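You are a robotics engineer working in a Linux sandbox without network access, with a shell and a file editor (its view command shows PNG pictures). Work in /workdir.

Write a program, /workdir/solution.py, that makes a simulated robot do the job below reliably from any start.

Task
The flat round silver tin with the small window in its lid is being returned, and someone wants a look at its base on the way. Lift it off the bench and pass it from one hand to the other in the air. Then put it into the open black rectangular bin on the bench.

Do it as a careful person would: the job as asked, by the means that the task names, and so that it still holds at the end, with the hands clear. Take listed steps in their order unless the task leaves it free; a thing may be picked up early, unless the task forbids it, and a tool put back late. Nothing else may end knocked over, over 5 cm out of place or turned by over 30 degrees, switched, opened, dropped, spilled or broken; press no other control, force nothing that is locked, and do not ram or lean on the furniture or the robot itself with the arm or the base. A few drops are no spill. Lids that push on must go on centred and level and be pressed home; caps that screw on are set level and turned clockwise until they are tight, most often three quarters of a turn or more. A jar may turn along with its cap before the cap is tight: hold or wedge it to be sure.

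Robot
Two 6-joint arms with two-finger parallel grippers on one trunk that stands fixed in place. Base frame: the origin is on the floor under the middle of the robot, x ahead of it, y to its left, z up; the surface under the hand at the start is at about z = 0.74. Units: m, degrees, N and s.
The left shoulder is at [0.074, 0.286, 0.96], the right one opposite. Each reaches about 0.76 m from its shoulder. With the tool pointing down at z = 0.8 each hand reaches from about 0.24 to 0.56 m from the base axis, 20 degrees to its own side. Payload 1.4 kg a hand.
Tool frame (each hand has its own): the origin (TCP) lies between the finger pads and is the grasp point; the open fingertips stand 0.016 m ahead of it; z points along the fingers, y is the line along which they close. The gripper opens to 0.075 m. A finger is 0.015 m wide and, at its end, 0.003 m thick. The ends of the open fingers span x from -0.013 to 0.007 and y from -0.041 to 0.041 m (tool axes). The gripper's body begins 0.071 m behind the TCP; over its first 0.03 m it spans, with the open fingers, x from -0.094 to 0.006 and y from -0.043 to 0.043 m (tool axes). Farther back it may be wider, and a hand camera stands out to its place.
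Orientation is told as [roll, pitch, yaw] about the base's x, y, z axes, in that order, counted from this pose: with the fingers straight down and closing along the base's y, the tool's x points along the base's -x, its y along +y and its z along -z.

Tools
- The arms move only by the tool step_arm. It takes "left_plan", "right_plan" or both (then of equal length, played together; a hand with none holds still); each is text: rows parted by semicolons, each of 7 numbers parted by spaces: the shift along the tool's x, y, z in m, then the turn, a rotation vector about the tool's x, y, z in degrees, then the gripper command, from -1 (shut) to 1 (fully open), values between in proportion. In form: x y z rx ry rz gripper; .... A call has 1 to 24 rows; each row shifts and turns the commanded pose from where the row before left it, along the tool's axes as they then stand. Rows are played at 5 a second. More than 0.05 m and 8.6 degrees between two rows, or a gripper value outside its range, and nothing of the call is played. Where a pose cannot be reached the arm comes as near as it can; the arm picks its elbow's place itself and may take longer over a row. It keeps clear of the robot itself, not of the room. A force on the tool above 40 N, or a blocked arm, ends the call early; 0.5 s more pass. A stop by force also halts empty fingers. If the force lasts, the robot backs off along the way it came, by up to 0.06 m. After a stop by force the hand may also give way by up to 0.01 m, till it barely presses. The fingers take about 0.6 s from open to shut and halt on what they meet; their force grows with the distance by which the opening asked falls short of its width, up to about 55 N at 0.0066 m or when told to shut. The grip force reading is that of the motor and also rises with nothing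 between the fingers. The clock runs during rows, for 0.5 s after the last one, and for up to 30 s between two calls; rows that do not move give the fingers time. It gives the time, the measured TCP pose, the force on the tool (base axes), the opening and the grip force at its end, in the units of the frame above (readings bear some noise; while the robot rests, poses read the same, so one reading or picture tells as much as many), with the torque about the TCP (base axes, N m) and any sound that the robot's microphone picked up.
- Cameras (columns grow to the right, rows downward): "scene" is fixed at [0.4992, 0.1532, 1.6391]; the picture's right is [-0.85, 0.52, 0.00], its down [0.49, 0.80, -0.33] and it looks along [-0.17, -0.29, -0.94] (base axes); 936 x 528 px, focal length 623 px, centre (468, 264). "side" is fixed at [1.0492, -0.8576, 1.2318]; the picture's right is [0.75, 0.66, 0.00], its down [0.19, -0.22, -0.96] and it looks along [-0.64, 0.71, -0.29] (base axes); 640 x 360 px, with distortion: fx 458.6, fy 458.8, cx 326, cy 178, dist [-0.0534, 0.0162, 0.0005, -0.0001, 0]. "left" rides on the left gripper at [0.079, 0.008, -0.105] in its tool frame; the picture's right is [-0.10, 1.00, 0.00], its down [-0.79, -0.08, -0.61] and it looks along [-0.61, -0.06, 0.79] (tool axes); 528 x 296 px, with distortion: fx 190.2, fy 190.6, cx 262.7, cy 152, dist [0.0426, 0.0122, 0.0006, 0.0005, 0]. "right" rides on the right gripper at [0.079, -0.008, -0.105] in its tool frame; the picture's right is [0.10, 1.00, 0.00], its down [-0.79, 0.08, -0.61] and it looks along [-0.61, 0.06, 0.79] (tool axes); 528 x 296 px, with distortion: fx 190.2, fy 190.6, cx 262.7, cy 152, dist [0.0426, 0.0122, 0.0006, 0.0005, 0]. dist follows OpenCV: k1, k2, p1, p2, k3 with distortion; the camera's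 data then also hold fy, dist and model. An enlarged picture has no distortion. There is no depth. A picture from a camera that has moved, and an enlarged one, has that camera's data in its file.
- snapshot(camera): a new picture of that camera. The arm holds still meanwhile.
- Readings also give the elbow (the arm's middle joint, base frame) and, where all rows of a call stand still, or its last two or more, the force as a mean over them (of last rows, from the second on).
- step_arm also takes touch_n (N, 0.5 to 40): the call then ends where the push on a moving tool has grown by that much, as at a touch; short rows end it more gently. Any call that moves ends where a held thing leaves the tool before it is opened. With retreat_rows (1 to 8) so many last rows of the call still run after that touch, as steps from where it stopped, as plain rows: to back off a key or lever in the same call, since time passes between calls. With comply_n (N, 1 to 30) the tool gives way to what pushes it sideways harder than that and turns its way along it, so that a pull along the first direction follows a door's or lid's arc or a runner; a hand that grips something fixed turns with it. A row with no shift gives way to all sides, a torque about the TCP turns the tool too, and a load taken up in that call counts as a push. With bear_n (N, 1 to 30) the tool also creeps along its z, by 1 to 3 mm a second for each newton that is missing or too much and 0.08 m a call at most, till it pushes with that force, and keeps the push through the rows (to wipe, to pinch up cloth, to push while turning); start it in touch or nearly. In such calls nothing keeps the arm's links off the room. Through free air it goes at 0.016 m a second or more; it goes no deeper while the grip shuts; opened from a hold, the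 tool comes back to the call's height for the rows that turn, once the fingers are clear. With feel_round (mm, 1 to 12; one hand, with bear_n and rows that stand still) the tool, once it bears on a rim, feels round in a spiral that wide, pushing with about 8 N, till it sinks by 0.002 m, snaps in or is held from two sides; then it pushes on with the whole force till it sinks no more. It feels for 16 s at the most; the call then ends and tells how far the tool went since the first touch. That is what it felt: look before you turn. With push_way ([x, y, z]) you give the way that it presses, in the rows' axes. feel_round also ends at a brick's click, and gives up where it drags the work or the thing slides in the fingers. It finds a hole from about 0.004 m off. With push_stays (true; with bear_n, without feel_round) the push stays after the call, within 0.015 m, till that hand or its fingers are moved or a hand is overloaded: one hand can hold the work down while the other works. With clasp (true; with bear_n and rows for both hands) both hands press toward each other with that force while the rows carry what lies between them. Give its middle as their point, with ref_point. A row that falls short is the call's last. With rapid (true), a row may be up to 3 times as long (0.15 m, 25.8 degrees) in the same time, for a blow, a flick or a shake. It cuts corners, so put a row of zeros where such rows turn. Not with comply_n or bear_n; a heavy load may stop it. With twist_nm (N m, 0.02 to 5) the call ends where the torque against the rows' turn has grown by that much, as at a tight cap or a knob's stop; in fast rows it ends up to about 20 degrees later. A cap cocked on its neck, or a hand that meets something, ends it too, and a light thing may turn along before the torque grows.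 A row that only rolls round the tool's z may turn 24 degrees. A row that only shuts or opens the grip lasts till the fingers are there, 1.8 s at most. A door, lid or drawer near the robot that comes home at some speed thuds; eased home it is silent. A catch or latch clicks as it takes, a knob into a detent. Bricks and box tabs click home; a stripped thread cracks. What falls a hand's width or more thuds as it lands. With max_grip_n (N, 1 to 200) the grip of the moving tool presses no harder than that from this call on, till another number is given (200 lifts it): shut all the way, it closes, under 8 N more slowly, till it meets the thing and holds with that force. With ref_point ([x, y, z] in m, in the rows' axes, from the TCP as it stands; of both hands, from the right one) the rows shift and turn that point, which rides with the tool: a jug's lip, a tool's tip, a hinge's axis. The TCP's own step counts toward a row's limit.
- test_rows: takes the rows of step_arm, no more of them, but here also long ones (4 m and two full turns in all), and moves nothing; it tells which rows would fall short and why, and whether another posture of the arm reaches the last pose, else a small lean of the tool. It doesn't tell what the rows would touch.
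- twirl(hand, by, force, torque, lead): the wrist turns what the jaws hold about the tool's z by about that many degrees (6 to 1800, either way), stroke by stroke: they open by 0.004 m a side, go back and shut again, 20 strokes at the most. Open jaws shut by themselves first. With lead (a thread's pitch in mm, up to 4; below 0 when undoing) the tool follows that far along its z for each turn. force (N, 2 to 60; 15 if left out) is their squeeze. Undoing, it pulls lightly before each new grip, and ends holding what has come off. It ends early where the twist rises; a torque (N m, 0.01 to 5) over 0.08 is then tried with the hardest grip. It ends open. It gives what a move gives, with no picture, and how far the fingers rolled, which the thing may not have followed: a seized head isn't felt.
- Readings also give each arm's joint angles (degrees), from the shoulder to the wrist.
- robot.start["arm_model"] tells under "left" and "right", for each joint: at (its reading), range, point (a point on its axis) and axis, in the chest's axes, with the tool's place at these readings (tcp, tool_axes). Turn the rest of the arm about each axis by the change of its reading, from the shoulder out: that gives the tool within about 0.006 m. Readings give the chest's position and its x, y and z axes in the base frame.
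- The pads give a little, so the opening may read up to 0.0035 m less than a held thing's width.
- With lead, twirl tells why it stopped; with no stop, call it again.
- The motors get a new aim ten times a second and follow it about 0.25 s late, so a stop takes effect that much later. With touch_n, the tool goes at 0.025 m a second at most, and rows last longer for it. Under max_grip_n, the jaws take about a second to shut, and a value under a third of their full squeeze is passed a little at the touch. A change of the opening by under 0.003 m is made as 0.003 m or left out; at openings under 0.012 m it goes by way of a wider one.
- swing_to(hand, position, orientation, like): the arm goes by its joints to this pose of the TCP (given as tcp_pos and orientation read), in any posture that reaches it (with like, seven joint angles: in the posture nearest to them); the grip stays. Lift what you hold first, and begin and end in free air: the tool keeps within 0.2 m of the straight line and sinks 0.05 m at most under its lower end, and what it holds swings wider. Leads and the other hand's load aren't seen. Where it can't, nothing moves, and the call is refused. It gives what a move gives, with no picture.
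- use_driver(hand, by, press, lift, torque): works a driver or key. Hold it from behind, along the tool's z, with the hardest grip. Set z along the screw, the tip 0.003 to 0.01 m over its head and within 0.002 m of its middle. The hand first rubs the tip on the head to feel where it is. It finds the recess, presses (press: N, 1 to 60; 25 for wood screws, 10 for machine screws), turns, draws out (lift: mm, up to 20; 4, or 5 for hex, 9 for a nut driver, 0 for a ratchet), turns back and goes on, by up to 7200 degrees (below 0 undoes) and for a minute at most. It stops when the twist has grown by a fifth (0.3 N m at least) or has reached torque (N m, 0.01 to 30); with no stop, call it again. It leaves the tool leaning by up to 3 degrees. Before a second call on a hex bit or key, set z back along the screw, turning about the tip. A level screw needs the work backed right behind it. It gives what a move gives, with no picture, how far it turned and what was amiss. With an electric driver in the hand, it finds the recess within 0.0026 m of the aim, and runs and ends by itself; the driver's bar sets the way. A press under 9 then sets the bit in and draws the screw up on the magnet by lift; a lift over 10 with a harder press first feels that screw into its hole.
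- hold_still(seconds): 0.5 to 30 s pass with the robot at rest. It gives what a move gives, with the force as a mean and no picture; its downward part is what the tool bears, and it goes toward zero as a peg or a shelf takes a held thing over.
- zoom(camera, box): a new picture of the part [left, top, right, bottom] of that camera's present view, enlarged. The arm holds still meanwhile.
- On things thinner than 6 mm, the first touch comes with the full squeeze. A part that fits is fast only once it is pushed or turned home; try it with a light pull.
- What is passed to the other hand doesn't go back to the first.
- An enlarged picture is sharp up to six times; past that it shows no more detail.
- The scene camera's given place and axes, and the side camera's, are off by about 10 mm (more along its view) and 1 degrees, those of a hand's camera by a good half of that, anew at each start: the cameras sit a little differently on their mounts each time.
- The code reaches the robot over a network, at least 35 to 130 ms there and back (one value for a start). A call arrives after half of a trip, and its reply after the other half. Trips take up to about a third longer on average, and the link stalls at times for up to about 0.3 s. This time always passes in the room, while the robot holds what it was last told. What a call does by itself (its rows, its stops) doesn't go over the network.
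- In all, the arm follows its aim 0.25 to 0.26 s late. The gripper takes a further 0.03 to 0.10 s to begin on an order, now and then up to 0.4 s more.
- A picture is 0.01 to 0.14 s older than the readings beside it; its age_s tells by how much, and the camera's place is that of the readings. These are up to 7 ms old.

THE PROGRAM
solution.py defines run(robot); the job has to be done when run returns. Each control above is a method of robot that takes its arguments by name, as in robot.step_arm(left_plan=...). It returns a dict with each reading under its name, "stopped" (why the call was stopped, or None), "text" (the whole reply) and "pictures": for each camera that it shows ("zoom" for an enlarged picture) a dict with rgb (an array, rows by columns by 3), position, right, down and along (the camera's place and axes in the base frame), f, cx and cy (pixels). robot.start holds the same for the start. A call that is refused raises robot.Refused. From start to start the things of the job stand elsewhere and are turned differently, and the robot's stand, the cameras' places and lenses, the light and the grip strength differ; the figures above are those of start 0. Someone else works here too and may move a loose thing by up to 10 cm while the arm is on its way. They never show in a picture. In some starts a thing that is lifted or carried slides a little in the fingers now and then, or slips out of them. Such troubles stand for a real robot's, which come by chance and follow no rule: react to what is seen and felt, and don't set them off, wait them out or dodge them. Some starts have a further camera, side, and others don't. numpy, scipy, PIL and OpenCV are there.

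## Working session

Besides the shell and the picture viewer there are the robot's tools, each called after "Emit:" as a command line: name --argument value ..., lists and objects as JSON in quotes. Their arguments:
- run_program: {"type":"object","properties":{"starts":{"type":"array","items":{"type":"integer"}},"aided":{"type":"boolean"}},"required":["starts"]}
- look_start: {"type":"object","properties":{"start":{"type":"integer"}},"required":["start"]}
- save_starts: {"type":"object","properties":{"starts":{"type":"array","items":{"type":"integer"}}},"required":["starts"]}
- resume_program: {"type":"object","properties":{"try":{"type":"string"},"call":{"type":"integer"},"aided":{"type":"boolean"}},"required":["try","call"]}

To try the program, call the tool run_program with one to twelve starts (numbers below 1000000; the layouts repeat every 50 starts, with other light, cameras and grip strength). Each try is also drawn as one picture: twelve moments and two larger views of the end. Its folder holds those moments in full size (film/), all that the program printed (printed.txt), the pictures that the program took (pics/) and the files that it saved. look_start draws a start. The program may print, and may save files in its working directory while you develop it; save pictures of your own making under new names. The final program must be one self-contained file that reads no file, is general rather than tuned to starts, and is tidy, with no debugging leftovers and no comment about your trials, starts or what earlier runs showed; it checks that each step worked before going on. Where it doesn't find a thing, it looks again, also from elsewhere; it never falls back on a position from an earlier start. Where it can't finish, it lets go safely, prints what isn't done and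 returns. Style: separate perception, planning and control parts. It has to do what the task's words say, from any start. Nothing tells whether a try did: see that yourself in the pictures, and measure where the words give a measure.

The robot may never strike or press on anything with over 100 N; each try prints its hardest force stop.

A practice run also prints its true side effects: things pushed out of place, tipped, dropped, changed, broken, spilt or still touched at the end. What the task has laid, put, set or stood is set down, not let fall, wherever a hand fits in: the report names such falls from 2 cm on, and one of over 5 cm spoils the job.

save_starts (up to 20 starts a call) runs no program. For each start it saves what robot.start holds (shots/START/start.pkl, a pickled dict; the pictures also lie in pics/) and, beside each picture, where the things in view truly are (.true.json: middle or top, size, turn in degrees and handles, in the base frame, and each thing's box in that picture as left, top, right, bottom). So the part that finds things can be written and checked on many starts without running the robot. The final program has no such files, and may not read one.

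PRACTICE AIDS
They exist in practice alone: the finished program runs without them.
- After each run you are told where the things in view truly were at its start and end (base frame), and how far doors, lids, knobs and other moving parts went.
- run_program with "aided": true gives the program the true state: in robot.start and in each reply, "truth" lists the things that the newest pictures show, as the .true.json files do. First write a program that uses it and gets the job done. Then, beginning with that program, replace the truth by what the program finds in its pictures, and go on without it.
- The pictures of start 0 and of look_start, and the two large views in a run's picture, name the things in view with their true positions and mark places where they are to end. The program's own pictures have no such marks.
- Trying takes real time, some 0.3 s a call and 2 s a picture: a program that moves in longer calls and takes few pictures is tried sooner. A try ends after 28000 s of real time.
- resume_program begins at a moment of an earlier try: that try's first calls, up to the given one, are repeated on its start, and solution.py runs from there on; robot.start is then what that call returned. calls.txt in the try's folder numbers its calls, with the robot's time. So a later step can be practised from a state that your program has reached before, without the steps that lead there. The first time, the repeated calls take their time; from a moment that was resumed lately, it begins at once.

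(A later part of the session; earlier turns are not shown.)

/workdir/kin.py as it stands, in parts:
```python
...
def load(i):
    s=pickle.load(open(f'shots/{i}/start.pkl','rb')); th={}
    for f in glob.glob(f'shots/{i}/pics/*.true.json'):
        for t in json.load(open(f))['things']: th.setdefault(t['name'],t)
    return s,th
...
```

```bash
cd /workdir; cat > devlib.py <<'E'
import numpy as np, pickle, time
from scipy.spatial.transform import Rotation as Rot
np.set_printoptions(precision=4,suppress=True,linewidth=160)
R0=np.diag([-1.,1,-1])
def ori2R(o): return Rot.from_euler('xyz',o,degrees=True).as_matrix()@R0
def R2ori(R): return Rot.from_matrix(R@R0.T).as_euler('xyz',degrees=True)
def Rz(a): return Rot.from_euler('z',a,degrees=True).as_matrix()
def Ry(a): return Rot.from_euler('y',a,degrees=True).as_matrix()
def Rx(a): return Rot.from_euler('x',a,degrees=True).as_matrix()
def pose(r,h): return np.array(r[h+'_tcp_pos']),ori2R(r[h+'_orientation'])
def rows(p0,Ra,p1,Rb,g,step=0.03,ang=7):
    rv=Rot.from_matrix(Ra.T@Rb).as_rotvec()
    n=int(max(1,np.ceil(np.linalg.norm(p1-p0)/step),np.ceil(np.degrees(np.linalg.norm(rv))/ang)))
    out=[]
    for k in range(n):
        Rk=Ra@Rot.from_rotvec(rv*k/n).as_matrix()
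        out.append(np.r_[Rk.T@(p1-p0)/n,np.degrees(rv)/n,g])
    return out
def txt(rs): return '; '.join(' '.join('%.5f'%v for v in r) for r in rs)
class B:
    def __init__(s,robot):
        s.r=robot; s.last=robot.start; s.cmd={h:pose(robot.start,h) for h in('left','right')}; s.g={'left':1,'right':1}; s.log=[]
    def go(s,h,p,R,g=None,step=0.03,ang=7,**kw):
        if g is not None: s.g[h]=g
        p=np.array(p,float)
        rs=rows(*s.cmd[h],p,R,s.g[h],step,ang)
        for k in range(0,len(rs),24):
            s.last=s.r.step_arm(**{h+'_plan':txt(rs[k:k+24])},**kw)
            if s.last['stopped']: print('STOP',s.last['stopped'])
        s.cmd[h]=(p,R)
        pm,Rm=pose(s.last,h)
        print(h,'t',s.last['t'],'cmd',p,'err',pm-p,np.degrees(Rot.from_matrix(Rm@R.T).as_rotvec()).round(1),'F',s.last[h+'_wrist_force'],'w',s.last[h+'_grip_width'],s.last[h+'_finger_force'],'q',s.last[h+'_joint angles'])
        return s.last
    def keep(s,name,r):
        s.log.append((name,r)); pickle.dump(s.log,open('log.pkl','wb'))
def proj(c,P):
    d=np.atleast_2d(P)-c['position']; z=d@c['along']; x=d@c['right']/z; y=d@c['down']/z
    if 'dist' in c:
        k1,k2,p1,p2,k3=c['dist']; r2=x*x+y*y; m=1+k1*r2+k2*r2*r2+k3*r2**3
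        x,y=x*m+2*p1*x*y+p2*(r2+2*x*x),y*m+p1*(r2+2*y*y)+2*p2*x*y
    return np.c_[c['cx']+c['f']*x,c['cy']+c.get('fy',c['f'])*y]
E
cat > exp1.py <<'E'
def run(robot):
    b=B(robot); side=robot.start['pictures']['side']; C=side['position']; print(C, side['along'])
    b.go('left',[0.3,0.35,1.0],R0)
    P=np.array([0.42,-0.1,0.98])
    d=C-P; az=np.degrees(np.arctan2(d[1],d[0])); print('az',az)
    def shot(name):
        p,R=pose(b.last,'right')
        u=proj(side,p-R[:,2]*0.1-R[:,0]*0.02)[0]; w=side['f']*0.19/np.linalg.norm(C-p)
        box=[max(0,u[0]-w*1.3),max(0,u[1]-w),min(640,u[0]+w*1.3),min(360,u[1]+w)]
        r=robot.zoom(camera='side',box=[int(x) for x in box]); b.keep(name,r); return r
    r=b.go('right',P,Rz(az)@R0); print(r['text']); print(r.keys(), r['pictures'].keys())
    r=shot('front_open'); print(r['text']); print(r.keys())
    b.keep('hand_open',robot.snapshot(camera='right'))
    b.keep('hand_open_zoom',robot.zoom(camera='right',box=[164,80,364,200]))
    b.go('right',P,Rz(az)@R0,g=-1); shot('front_shut')
    b.keep('hand_shut',robot.snapshot(camera='right'))
    b.go('right',P,Rz(az)@R0,g=-0.33); shot('front_25')
    b.go('right',P,Rz(az-90)@R0,g=1); shot('side_open')
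    b.go('right',P,Rz(az-90)@R0,g=-1); shot('side_shut')
    b.go('right',P,Rz(az)@R0,g=1)
    b.go('right',P+[0.1,0,0.05],Rz(az)@Ry(-90)@R0,g=1); shot('tip_open')
    r=robot.test_rows(right_plan='0 0 0.5 0 0 0 1'); print(r)
E
cat devlib.py exp1.py > solution.py
```

```text
(no output)
```

Emit:
run_program --starts '[2]'

```text
start 2: the program ran to its end; ended at 18 s after 18 calls; force stops 0; side effects: none; picture: runs/004_start2/film.png
truly, at the start (base frame, m): desiccant tin middle [0.412, -0.2, 0.752], turned 130.0 degrees; returns bin middle [0.446, 0.025, 0.775], turned 55.0 degrees; lithium cell middle [0.568, -0.37, 0.749], turned -83.0 degrees; lithium cell middle [0.612, -0.37, 0.749], turned -88.0 degrees; keystone jack middle [0.566, -0.47, 0.755], turned -98.0 degrees; lithium cell middle [0.656, -0.37, 0.749], turned -93.0 degrees; keystone jack middle [0.567, -0.501, 0.755], turned -107.0 degrees
truly, at the end (base frame, m): desiccant tin middle [0.412, -0.2, 0.752], turned 130.0 degrees; returns bin middle [0.446, 0.025, 0.775], turned 55.0 degrees; insert press power switch middle [0.734, -0.028, 0.795], turned to -24.0 degrees (shut -24.0, open 24.0); white test lead middle [0.551, 0.324, 0.743]; insert press handle middle [0.803, 0.04, 0.957], slid to -0.0 (shut 0.0, open 0.062); white lead second plug middle [0.532, 0.473, 0.746], turned 0.0 degrees; lithium cell middle [0.568, -0.37, 0.749], turned -83.0 degrees; white lead first plug middle [0.572, 0.448, 0.746], turned 0.0 degrees; lithium cell middle [0.612, -0.37, 0.749], turned -88.0 degrees; lithium cell middle [0.656, -0.37, 0.749], turned -93.0 degrees; green test lead middle [0.621, 0.324, 0.743]; green lead second plug middle [0.602, 0.473, 0.746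], turned 0.0 degrees; lithium cell middle [0.7, -0.37, 0.749], turned -98.0 degrees; pack charger middle [0.83, -0.19, 0.77], turned -90.0 degrees; green lead first plug middle [0.642, 0.448, 0.746], turned 0.0 degrees; keystone jack middle [0.566, -0.47, 0.755], turned -98.0 degrees
truly, parts that move: insert press power switch turns from -24 (shut) to 24 (open) degrees: -24 at the start, -24 to -24 on the way, -24 at the end; insert press handle slides from 0 (shut) to 62 (open) mm: -0 at the start, -0 to -0 on the way, -0 at the end
e: [4.4, 1.7, 2.1]
right_wrist_torque: [-0.01, 0.05, -0.02]
right_grip_width: 0.075
right_finger_force: 0.1
right_joint angles: [28.5, 36.4, 0.0, 55.4, 87.7, 89.8, -13.0]
right_elbow: [0.2148, -0.2161, 1.173]
right hand out of reach, approached as far as the arm can: row 7 (row 7: joint 4 at its end (1 is at the shoulder); short by 0.011 m and 3.0 degrees)
right joints allow a turn about the tool's z of: [130.0, -100.0]
chest position: [-0.0001, -0.0001, 0.96]
chest axes: [[1.0, 0.0, 0.0], [0.0, 1.0, 0.0], [0.0, 0.0, 1.0]]
dict_keys(['stopped', 'text', 't', 'left_tcp_pos', 'left_orientation', 'left_wrist_force', 'left_wrist_torque', 'left_grip_width', 'left_finger_force', 'left_joint angles', 'left_elbow', 'right_tcp_pos', 'right_orientation', 'right_wrist_force', 'right_wrist_torque', 'right_grip_width', 'right_finger_force', 'right_joint angles', 'right_elbow', 'right hand out of reach, approached as far as the arm can', "right joints allow a turn about the tool's z of", 'chest position', 'chest axes', 'pictures']) dict_keys([])
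1.63 times; it has an f, cx and cy of its own
dict_keys(['stopped', 'text', '1.63 times; it has an f, cx and cy of its own', 'pictures'])
right t 6.1 cmd [ 0.42 -0.1   0.98] err [-0.0184 -0.0249  0.004 ] [  0.7  -0.5 -10.1] F [0.3, 0.0, 1.4] w 0.0 42.5 q [28.5, 36.4, 0.0, 55.4, 87.5, 89.8, -13.0]
right t 7.2 cmd [ 0.42 -0.1   0.98] err [-0.0189 -0.0251  0.0041] [  0.5  -0.3 -10.1] F [-2.8, -1.2, -0.9] w 0.0251 0.1 q [28.5, 36.4, 0.0, 55.4, 87.6, 89.8, -13.0]
right t 10.4 cmd [ 0.42 -0.1   0.98] err [-0.019  -0.022  -0.0008] [-0.1  0.5 -8.7] F [6.3, 1.9, 1.8] w 0.075 0.1 q [21.4, 29.6, 0.0, 67.5, 83.5, 89.9, 68.5]
right t 11.8 cmd [ 0.42 -0.1   0.98] err [-0.0197 -0.0232 -0.0009] [-0.1  0.4 -9.2] F [-0.2, 0.6, -1.0] w 0.0 40.1 q [21.3, 28.9, 0.0, 68.4, 83.0, 89.9, 68.9]
right t 15.0 cmd [ 0.42 -0.1   0.98] err [-0.0186 -0.0257  0.0034] [  0.2  -0.2 -10. ] F [-1.0, -2.0, -1.3] w 0.0748 0.1 q [28.5, 36.8, 0.0, 55.0, 87.9, 89.9, -13.1]
right t 18.2 cmd [ 0.52 -0.1   1.03] err [-0.0201 -0.0396  0.0079] [ 0.1 -0.7 -9.8] F [0.4, 1.1, 3.7] w 0.0748 0.0 q [8.9, 3.9, 0.0, 134.6, -49.2, 57.1, -0.1]
{'stopped': None, 'text': 'right hand would fall short: row 1 (row 1: the arm is stretched; short by 0.197 m and 0.0 degrees; no clear posture reaches the last pose from here)', 'right hand would fall short': 'row 1 (row 1: the arm is stretched; short by 0.197 m and 0.0 degrees; no clear posture reaches the last pose from here)', 'pictures': {}}
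```

```bash
cd /workdir; ls -R runs/004_start2 | head -60; cat runs/004_start2/printed.txt | head -50; cat runs/004_start2/calls.txt | cut -c1-200
```

```text
runs/004_start2:
calls.txt
film
film.png
log.pkl
pics
printed.txt
solution.py

runs/004_start2/film:
00_0s.png
01_0s.png
02_6s.png
03_6s.png
04_6s.png
05_12s.png
06_12s.png
07_18s.png
08_18s.png
09_18s.png
10_18s.png
11_18s.png

runs/004_start2/pics:
000_left.json
000_left.png
000_right.json
000_right.png
000_scene.json
000_scene.png
000_side.json
000_side.png
003_zoom.json
003_zoom.png
004_right.json
004_right.png
005_zoom.json
005_zoom.png
008_zoom.json
008_zoom.png
009_right.json
009_right.png
011_zoom.json
011_zoom.png
013_zoom.json
013_zoom.png
016_zoom.json
016_zoom.png
020_zoom.json
020_zoom.png
[0.8575 0.4527 1.0708] [-0.6947 -0.7037 -0.1492]
left t 2.8 cmd [0.3  0.35 1.  ] err [-0.0022 -0.0001  0.    ] [0.5 0.  0. ] F [-2.3, -1.2, -0.5] w 0.075 0.0 q [-9.8, 3.1, 0.0, 96.8, 80.0, 90.5, -9.7]
az 51.63596660001502
right t 4.8 cmd [ 0.42 -0.1   0.98] err [-0.0193 -0.0254  0.0042] [  0.5  -0.3 -10.1] F [4.4, 1.7, 2.1] w 0.075 0.1 q [28.5, 36.4, 0.0, 55.4, 87.7, 89.8, -13.0]
t: 4.8
left_tcp_pos: [0.2979, 0.3498, 1.0]
left_orientation: [0.4, 0.0, 0.1]
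left_wrist_force: [-1.1, -1.1, -1.2]
left_wrist_torque: [0.09, -0.03, 0.04]
left_grip_width: 0.075
left_finger_force: 0.0
left_joint angles: [-9.8, 3.1, 0.0, 96.8, 80.0, 90.4, -9.7]
left_elbow: [0.094, 0.3059, 1.224]
right_tcp_pos: [0.4007, -0.1254, 0.9842]
right_orientation: [0.1, -0.6, 41.5]
right_wrist_force: [4.4, 1.7, 2.1]
right_wrist_torque: [-0.01, 0.05, -0.02]
right_grip_width: 0.075
right_finger_force: 0.1
right_joint angles: [28.5, 36.4, 0.0, 55.4, 87.7, 89.8, -13.0]
right_elbow: [0.2148, -0.2161, 1.173]
right hand out of reach, approached as far as the arm can: row 7 (row 7: joint 4 at its end (1 is at the shoulder); short by 0.011 m and 3.0 degrees)
right joints allow a turn about the tool's z of: [130.0, -100.0]
chest position: [-0.0001, -0.0001, 0.96]
chest axes: [[1.0, 0.0, 0.0], [0.0, 1.0, 0.0], [0.0, 0.0, 1.0]]
dict_keys(['stopped', 'text', 't', 'left_tcp_pos', 'left_orientation', 'left_wrist_force', 'left_wrist_torque', 'left_grip_width', 'left_finger_force', 'left_joint angles', 'left_elbow', 'right_tcp_pos', 'right_orientation', 'right_wrist_force', 'right_wrist_torque', 'right_grip_width', 'right_finger_force', 'right_joint angles', 'right_elbow', 'right hand out of reach, approached as far as the arm can', "right joints allow a turn about the tool's z of", 'chest position', 'chest axes', 'pictures']) dict_keys([])
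1.63 times; it has an f, cx and cy of its own
dict_keys(['stopped', 'text', '1.63 times; it has an f, cx and cy of its own', 'pictures'])
right t 6.1 cmd [ 0.42 -0.1   0.98] err [-0.0184 -0.0249  0.004 ] [  0.7  -0.5 -10.1] F [0.3, 0.0, 1.4] w 0.0 42.5 q [28.5, 36.4, 0.0, 55.4, 87.5, 89.8, -13.0]
right t 7.2 cmd [ 0.42 -0.1   0.98] err [-0.0189 -0.0251  0.0041] [  0.5  -0.3 -10.1] F [-2.8, -1.2, -0.9] w 0.0251 0.1 q [28.5, 36.4, 0.0, 55.4, 87.6, 89.8, -13.0]
right t 10.4 cmd [ 0.42 -0.1   0.98] err [-0.019  -0.022  -0.0008] [-0.1  0.5 -8.7] F [6.3, 1.9, 1.8] w 0.075 0.1 q [21.4, 29.6, 0.0, 67.5, 83.5, 89.9, 68.5]
right t 11.8 cmd [ 0.42 -0.1   0.98] err [-0.0197 -0.0232 -0.0009] [-0.1  0.4 -9.2] F [-0.2, 0.6, -1.0] w 0.0 40.1 q [21.3, 28.9, 0.0, 68.4, 83.0, 89.9, 68.9]
right t 15.0 cmd [ 0.42 -0.1   0.98] err [-0.0186 -0.0257  0.0034] [  0.2  -0.2 -10. ] F [-1.0, -2.0, -1.3] w 0.0748 0.1 q [28.5, 36.8, 0.0, 55.0, 87.9, 89.9, -13.1]
right t 18.2 cmd [ 0.52 -0.1   1.03] err [-0.0201 -0.0396  0.0079] [ 0.1 -0.7 -9.8] F [0.4, 1.1, 3.7] w 0.0748 0.0 q [8.9, 3.9, 0.0, 134.6, -49.2, 57.1, -0.1]
{'stopped': None, 'text': 'right hand would fall short: row 1 (row 1: the arm is stretched; short by 0.197 m and 0.0 degrees; no clear posture reaches the last pose from here)', 'right hand would fall short': 'row 1 (row 1: the arm is stretched; short by 0.197 m and 0.0 degrees; no clear posture reaches the last pose from here)', 'pictures': {}}
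1 2.8 s step_arm
2 4.8 s step_arm
3 4.9 s zoom
4 4.9 s snapshot
5 5.0 s zoom
6 6.1 s step_arm
7 6.2 s zoom
8 6.2 s snapshot
9 7.2 s step_arm
10 7.2 s zoom
11 10.4 s step_arm
12 10.5 s zoom
13 11.8 s step_arm
14 11.9 s zoom
15 15.0 s step_arm
16 18.2 s step_arm
17 18.2 s zoom
18 18.3 s test_rows
```

View /workdir/runs/004_start2/film.png

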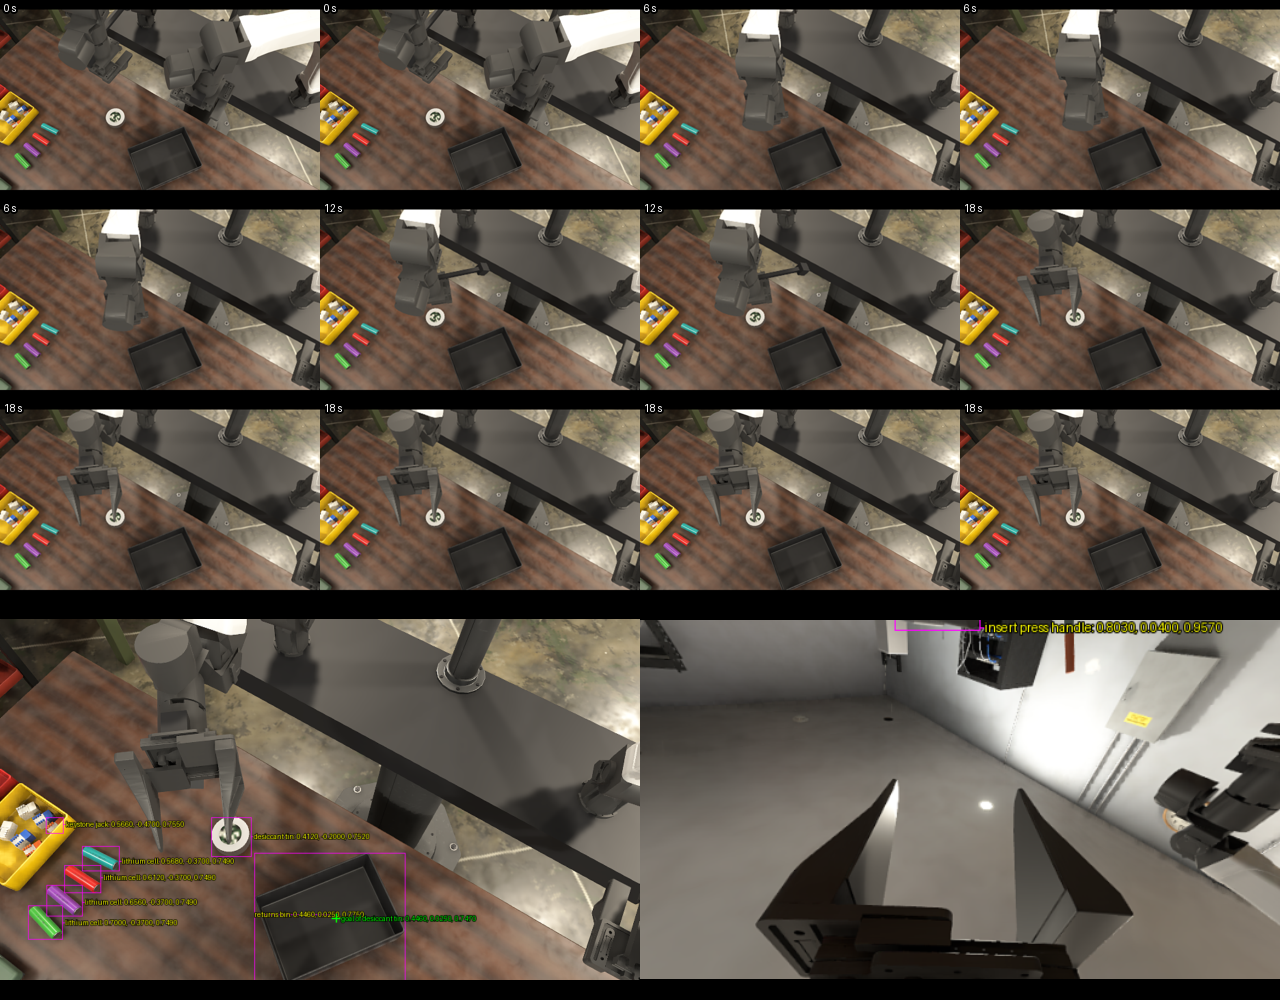

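```bash
cd /workdir; cat > t2.py <<'E'
import pickle,cv2,numpy as np
from devlib import *
log=pickle.load(open('runs/004_start2/log.pkl','rb'))
ims=[]
for n,r in log:
    c=list(r['pictures'].values())[0]; print(n,c['rgb'].shape,{k:v for k,v in c.items() if k!='rgb'})
    im=c['rgb'][:,:,::-1]; im=(255*(im/255.)**0.6).astype(np.uint8)
    s=min(620/im.shape[1],470/im.shape[0]); im=cv2.resize(im,None,fx=s,fy=s,interpolation=cv2.INTER_CUBIC)
    o=np.zeros((470,620,3),np.uint8); o[:im.shape[0],:im.shape[1]]=im; cv2.putText(o,n,(5,20),0,0.7,(0,255,255),2); ims.append(o)
cv2.imwrite('viz/m1.png',np.vstack([np.hstack(ims[k:k+3]) for k in range(0,9,3)]))
E
python3 t2.py
```

```text
front_open (358, 640, 3) {'position': array([0.8575, 0.4527, 1.0708]), 'right': array([-0.7116,  0.7026,  0.    ]), 'down': array([ 0.1048,  0.1062, -0.9888]), 'along': array([-0.6947, -0.7037, -0.1492]), 'f': 745.3, 'cx': 410.6, 'cy': 294.4, 'age_s': 0.087}
hand_open (296, 528, 3) {'position': array([ 0.3462, -0.1842,  1.0877]), 'right': array([-0.7327,  0.6804,  0.0003]), 'down': array([0.5333, 0.5739, 0.6215]), 'along': array([ 0.4227,  0.4555, -0.7834]), 'f': 190.2, 'cx': 262.7, 'cy': 152.0, 'fy': 190.6, 'dist': array([0.0426, 0.0122, 0.0006, 0.0005, 0.    ]), 'model': 'radial', 'age_s': 0.026}
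hand_open_zoom (296, 528, 3) {'position': array([ 0.3462, -0.1841,  1.0877]), 'right': array([-0.7328,  0.6804,  0.0004]), 'down': array([0.5336, 0.5741, 0.621 ]), 'along': array([ 0.4222,  0.4553, -0.7838]), 'f': 472.9, 'cx': 260.9, 'cy': 177.5, 'age_s': 0.042}
front_shut (358, 640, 3) {'position': array([0.8575, 0.4527, 1.0708]), 'right': array([-0.7116,  0.7026,  0.    ]), 'down': array([ 0.1048,  0.1062, -0.9888]), 'along': array([-0.6947, -0.7037, -0.1492]), 'f': 745.3, 'cx': 410.6, 'cy': 294.4, 'age_s': 0.126}
hand_shut (296, 528, 3) {'position': array([ 0.3464, -0.184 ,  1.0874]), 'right': array([-0.7328,  0.6803, -0.0002]), 'down': array([0.5324, 0.5736, 0.6225]), 'along': array([ 0.4236,  0.4561, -0.7826]), 'f': 190.2, 'cx': 262.7, 'cy': 152.0, 'fy': 190.6, 'dist': array([0.0426, 0.0122, 0.0006, 0.0005, 0.    ]), 'model': 'radial', 'age_s': 0.031}
front_25 (358, 640, 3) {'position': array([0.8575, 0.4527, 1.0708]), 'right': array([-0.7116,  0.7026,  0.    ]), 'down': array([ 0.1048,  0.1062, -0.9888]), 'along': array([-0.6947, -0.7037, -0.1492]), 'f': 745.3, 'cx': 410.6, 'cy': 294.4, 'age_s': 0.114}
side_open (358, 640, 3) {'position': array([0.8575, 0.4527, 1.0708]), 'right': array([-0.7116,  0.7026,  0.    ]), 'down': array([ 0.1048,  0.1062, -0.9888]), 'along': array([-0.6947, -0.7037, -0.1492]), 'f': 731.0, 'cx': 424.5, 'cy': 289.0, 'age_s': 0.091}
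side_shut (358, 640, 3) {'position': array([0.8575, 0.4527, 1.0708]), 'right': array([-0.7116,  0.7026,  0.    ]), 'down': array([ 0.1048,  0.1062, -0.9888]), 'along': array([-0.6947, -0.7037, -0.1492]), 'f': 731.0, 'cx': 423.6, 'cy': 289.0, 'age_s': 0.107}
tip_open (358, 640, 3) {'position': array([0.8575, 0.4527, 1.0708]), 'right': array([-0.7116,  0.7026,  0.    ]), 'down': array([ 0.1048,  0.1062, -0.9888]), 'along': array([-0.6947, -0.7037, -0.1492]), 'f': 662.6, 'cx': 458.8, 'cy': 263.0, 'age_s': 0.085}
```

View /workdir/viz/m1.png

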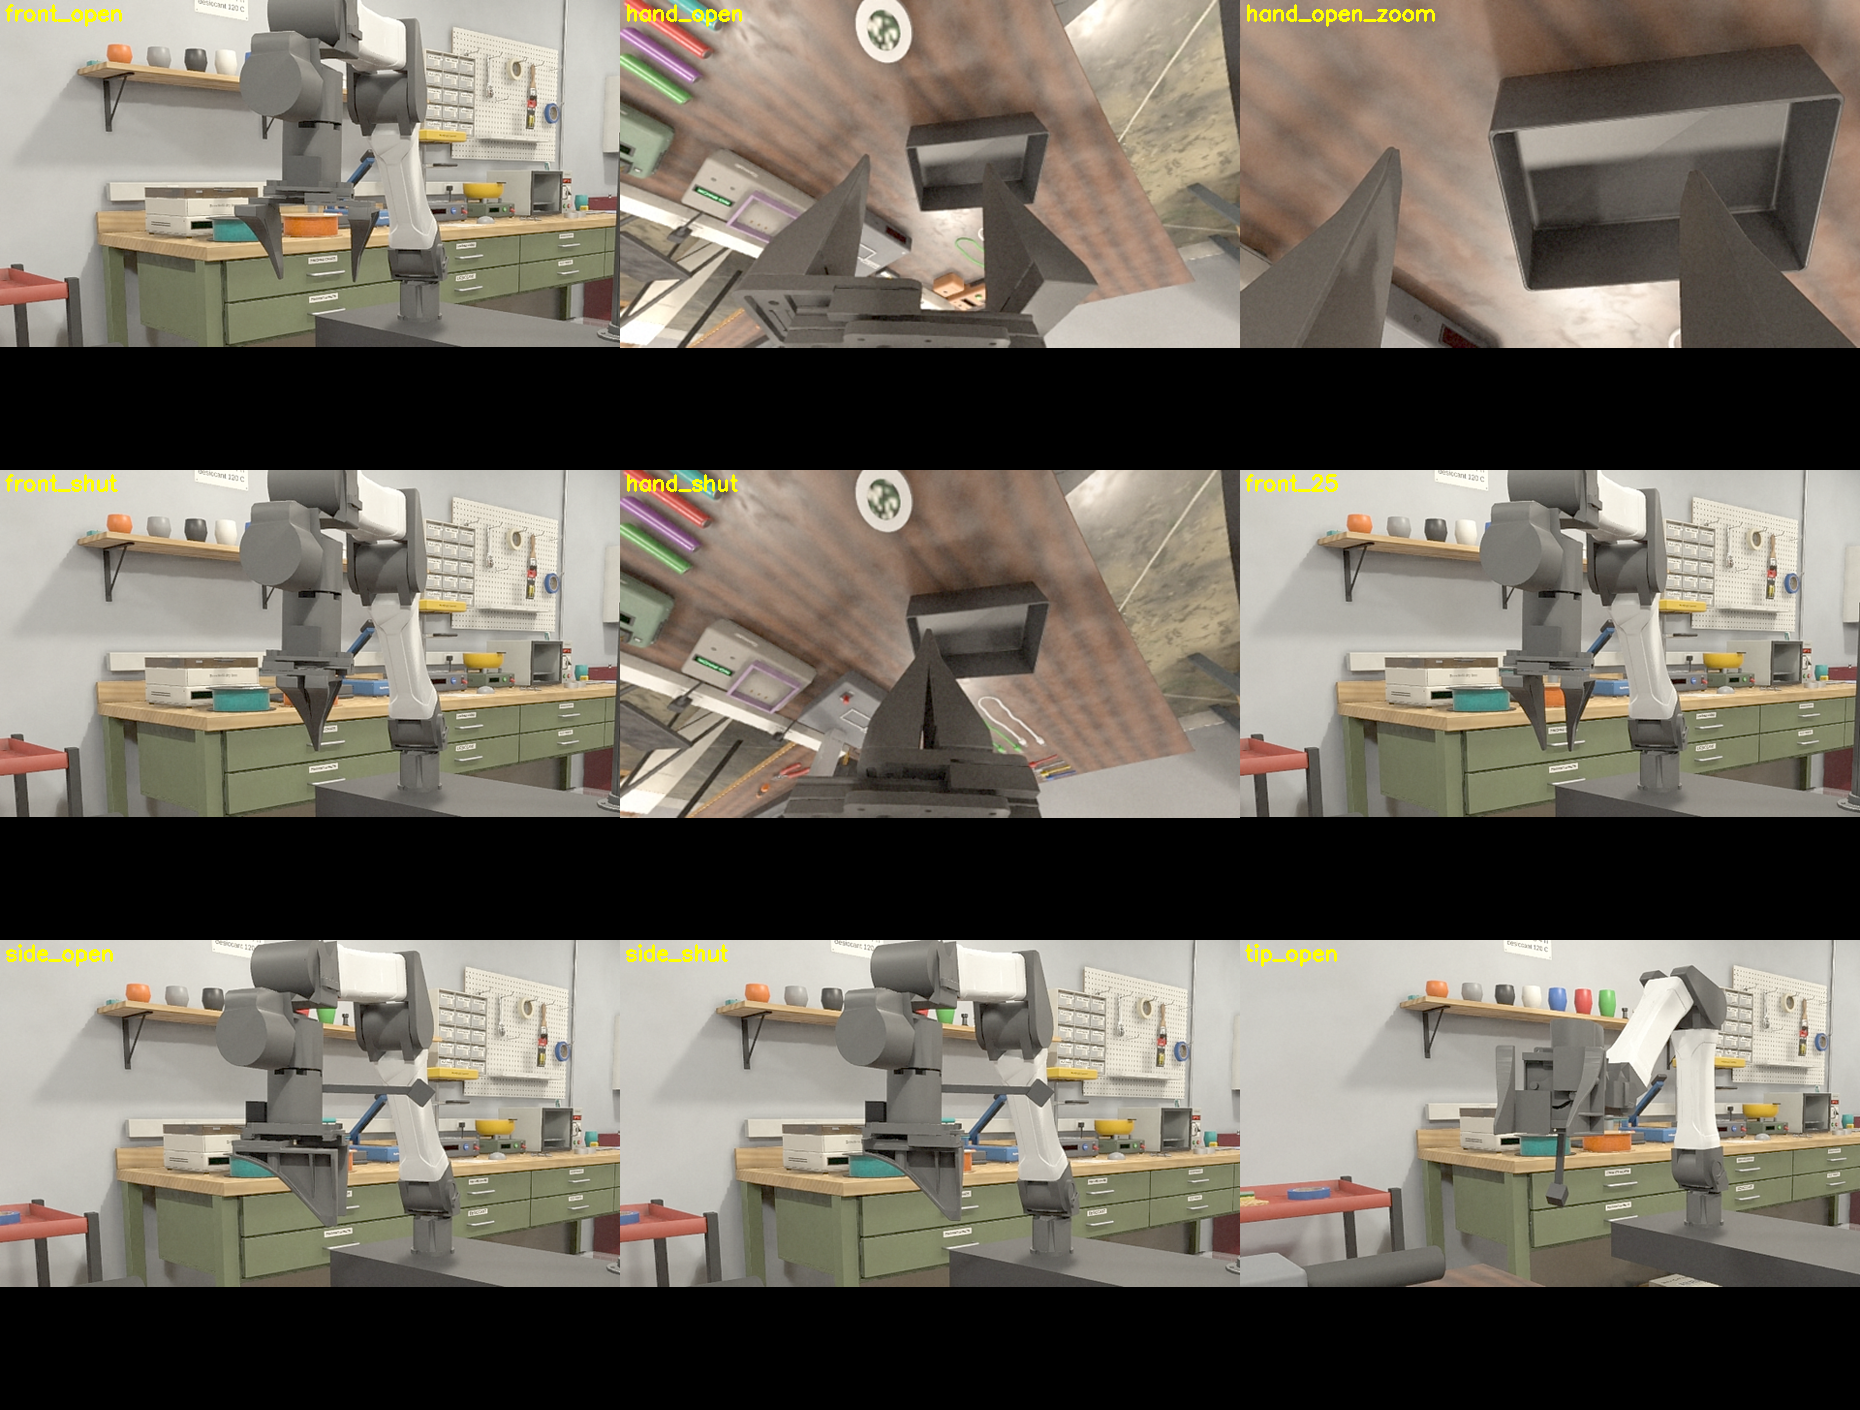

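```bash
cd /workdir; cat > t3.py <<'E'
import pickle,cv2,numpy as np
from devlib import *
log=dict(pickle.load(open('runs/004_start2/log.pkl','rb')))
az=51.636;P=np.array([0.42,-0.1,0.98])
outs=[]
for n,p,R,ax in [('side_shut',P+[-0.0197,-0.0232,-0.0009],Rz(az-90-9.2)@R0,0),('front_open',P+[-0.0193,-0.0254,0.0042],Rz(az-10.1)@R0,1)]:
    c=log[n]['pictures']['zoom']; im=(255*(c['rgb'][:,:,::-1]/255.)**0.6).astype(np.uint8)
    k=3.5; im=cv2.resize(im,None,fx=k,fy=k,interpolation=cv2.INTER_CUBIC)
    def pr(a,z):
        v=np.zeros(3); v[ax]=a; v[2]=z
        return tuple((proj(c,p+R@v)[0]*k).astype(int).tolist())
    for a in np.arange(-0.12,0.121,0.02): 
        cv2.line(im,pr(a,0.02),pr(a,-0.24),(0,255,255) if abs(a)<1e-6 else (255,255,0),1); cv2.putText(im,'%d'%round(a*1000),pr(a,0.028),0,0.45,(0,255,255),1)
    for z in np.arange(-0.24,0.021,0.02): 
        cv2.line(im,pr(-0.12,z),pr(0.12,z),(0,255,255) if abs(z)<1e-6 else (255,255,0),1); cv2.putText(im,'%d'%round(z*1000),pr(0.125,z),0,0.45,(0,255,255),1)
    u=pr(0,0); outs.append(im[0:1100,u[0]-480:u[0]+480])
cv2.imwrite('viz/m1.png',np.hstack(outs))
E
python3 t3.py
```

```text
(no output)
```

View /workdir/viz/m1.png

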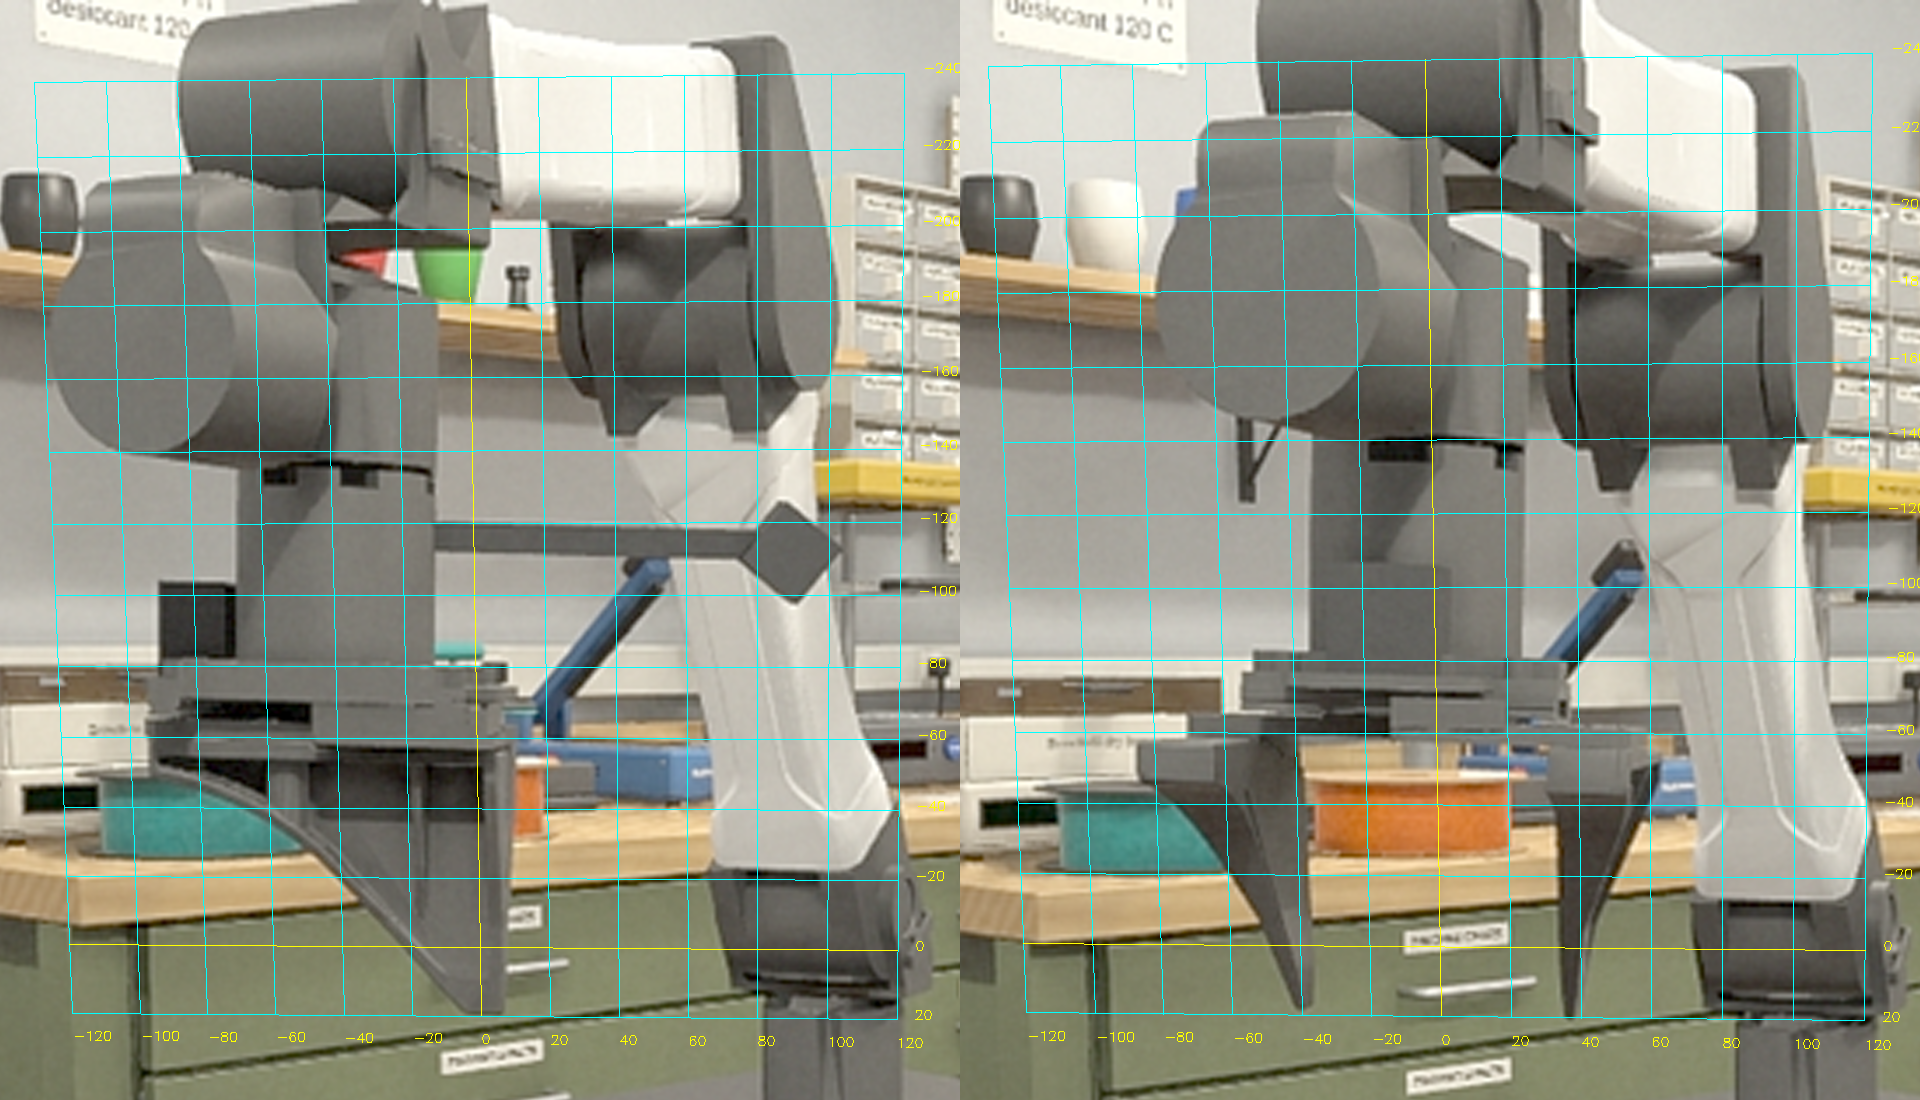

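```bash
cd /workdir; cat > t4.py <<'E'
from kin import *
import cv2
from devlib import proj
outs=[]
for h in ('left','right'):
    st=np.array([load(i)[0]['pictures'][h]['rgb'] for i in range(50)])
    s,_=load(2); c=s['pictures'][h]
    for im in (np.median(st,0), load(12)[0]['pictures'][h]['rgb']):
        im=(255*(im[:,:,::-1]/255.)**0.6).astype(np.uint8); k=3.2
        im=cv2.resize(im,None,fx=k,fy=k,interpolation=cv2.INTER_CUBIC)
        p=np.array(s[h+'_tcp_pos']);R=ori2R(s[h+'_orientation'])
        for sg in (1,-1):
            for pts,col in (([(6.5,39,16),(6.5,40.5,16),(6.5,45.5,-5),(6.5,51.5,-25),(6.5,65,-52)],(0,255,255)),([(6.5,37.5,16),(6.5,37.5,-55)],(0,255,0)),([(6.5,37.5,16),(-6,37.5,16),(-21,37.5,-3),(-40,37.5,-23),(-60,37.5,-42),(-93,37.5,-54)],(255,0,255))):
                u=(proj(c,p+np.array(pts)*[1e-3,sg*1e-3,1e-3]@R.T)+0.5)*k
                cv2.polylines(im,[u.astype(np.int32)],False,col,1)
        outs.append(im[320:900,300:1350])
cv2.imwrite('viz/m1.png',np.vstack([np.hstack(outs[:2]),np.hstack(outs[2:])]))
E
python3 t4.py
```

```text
(no output)
```

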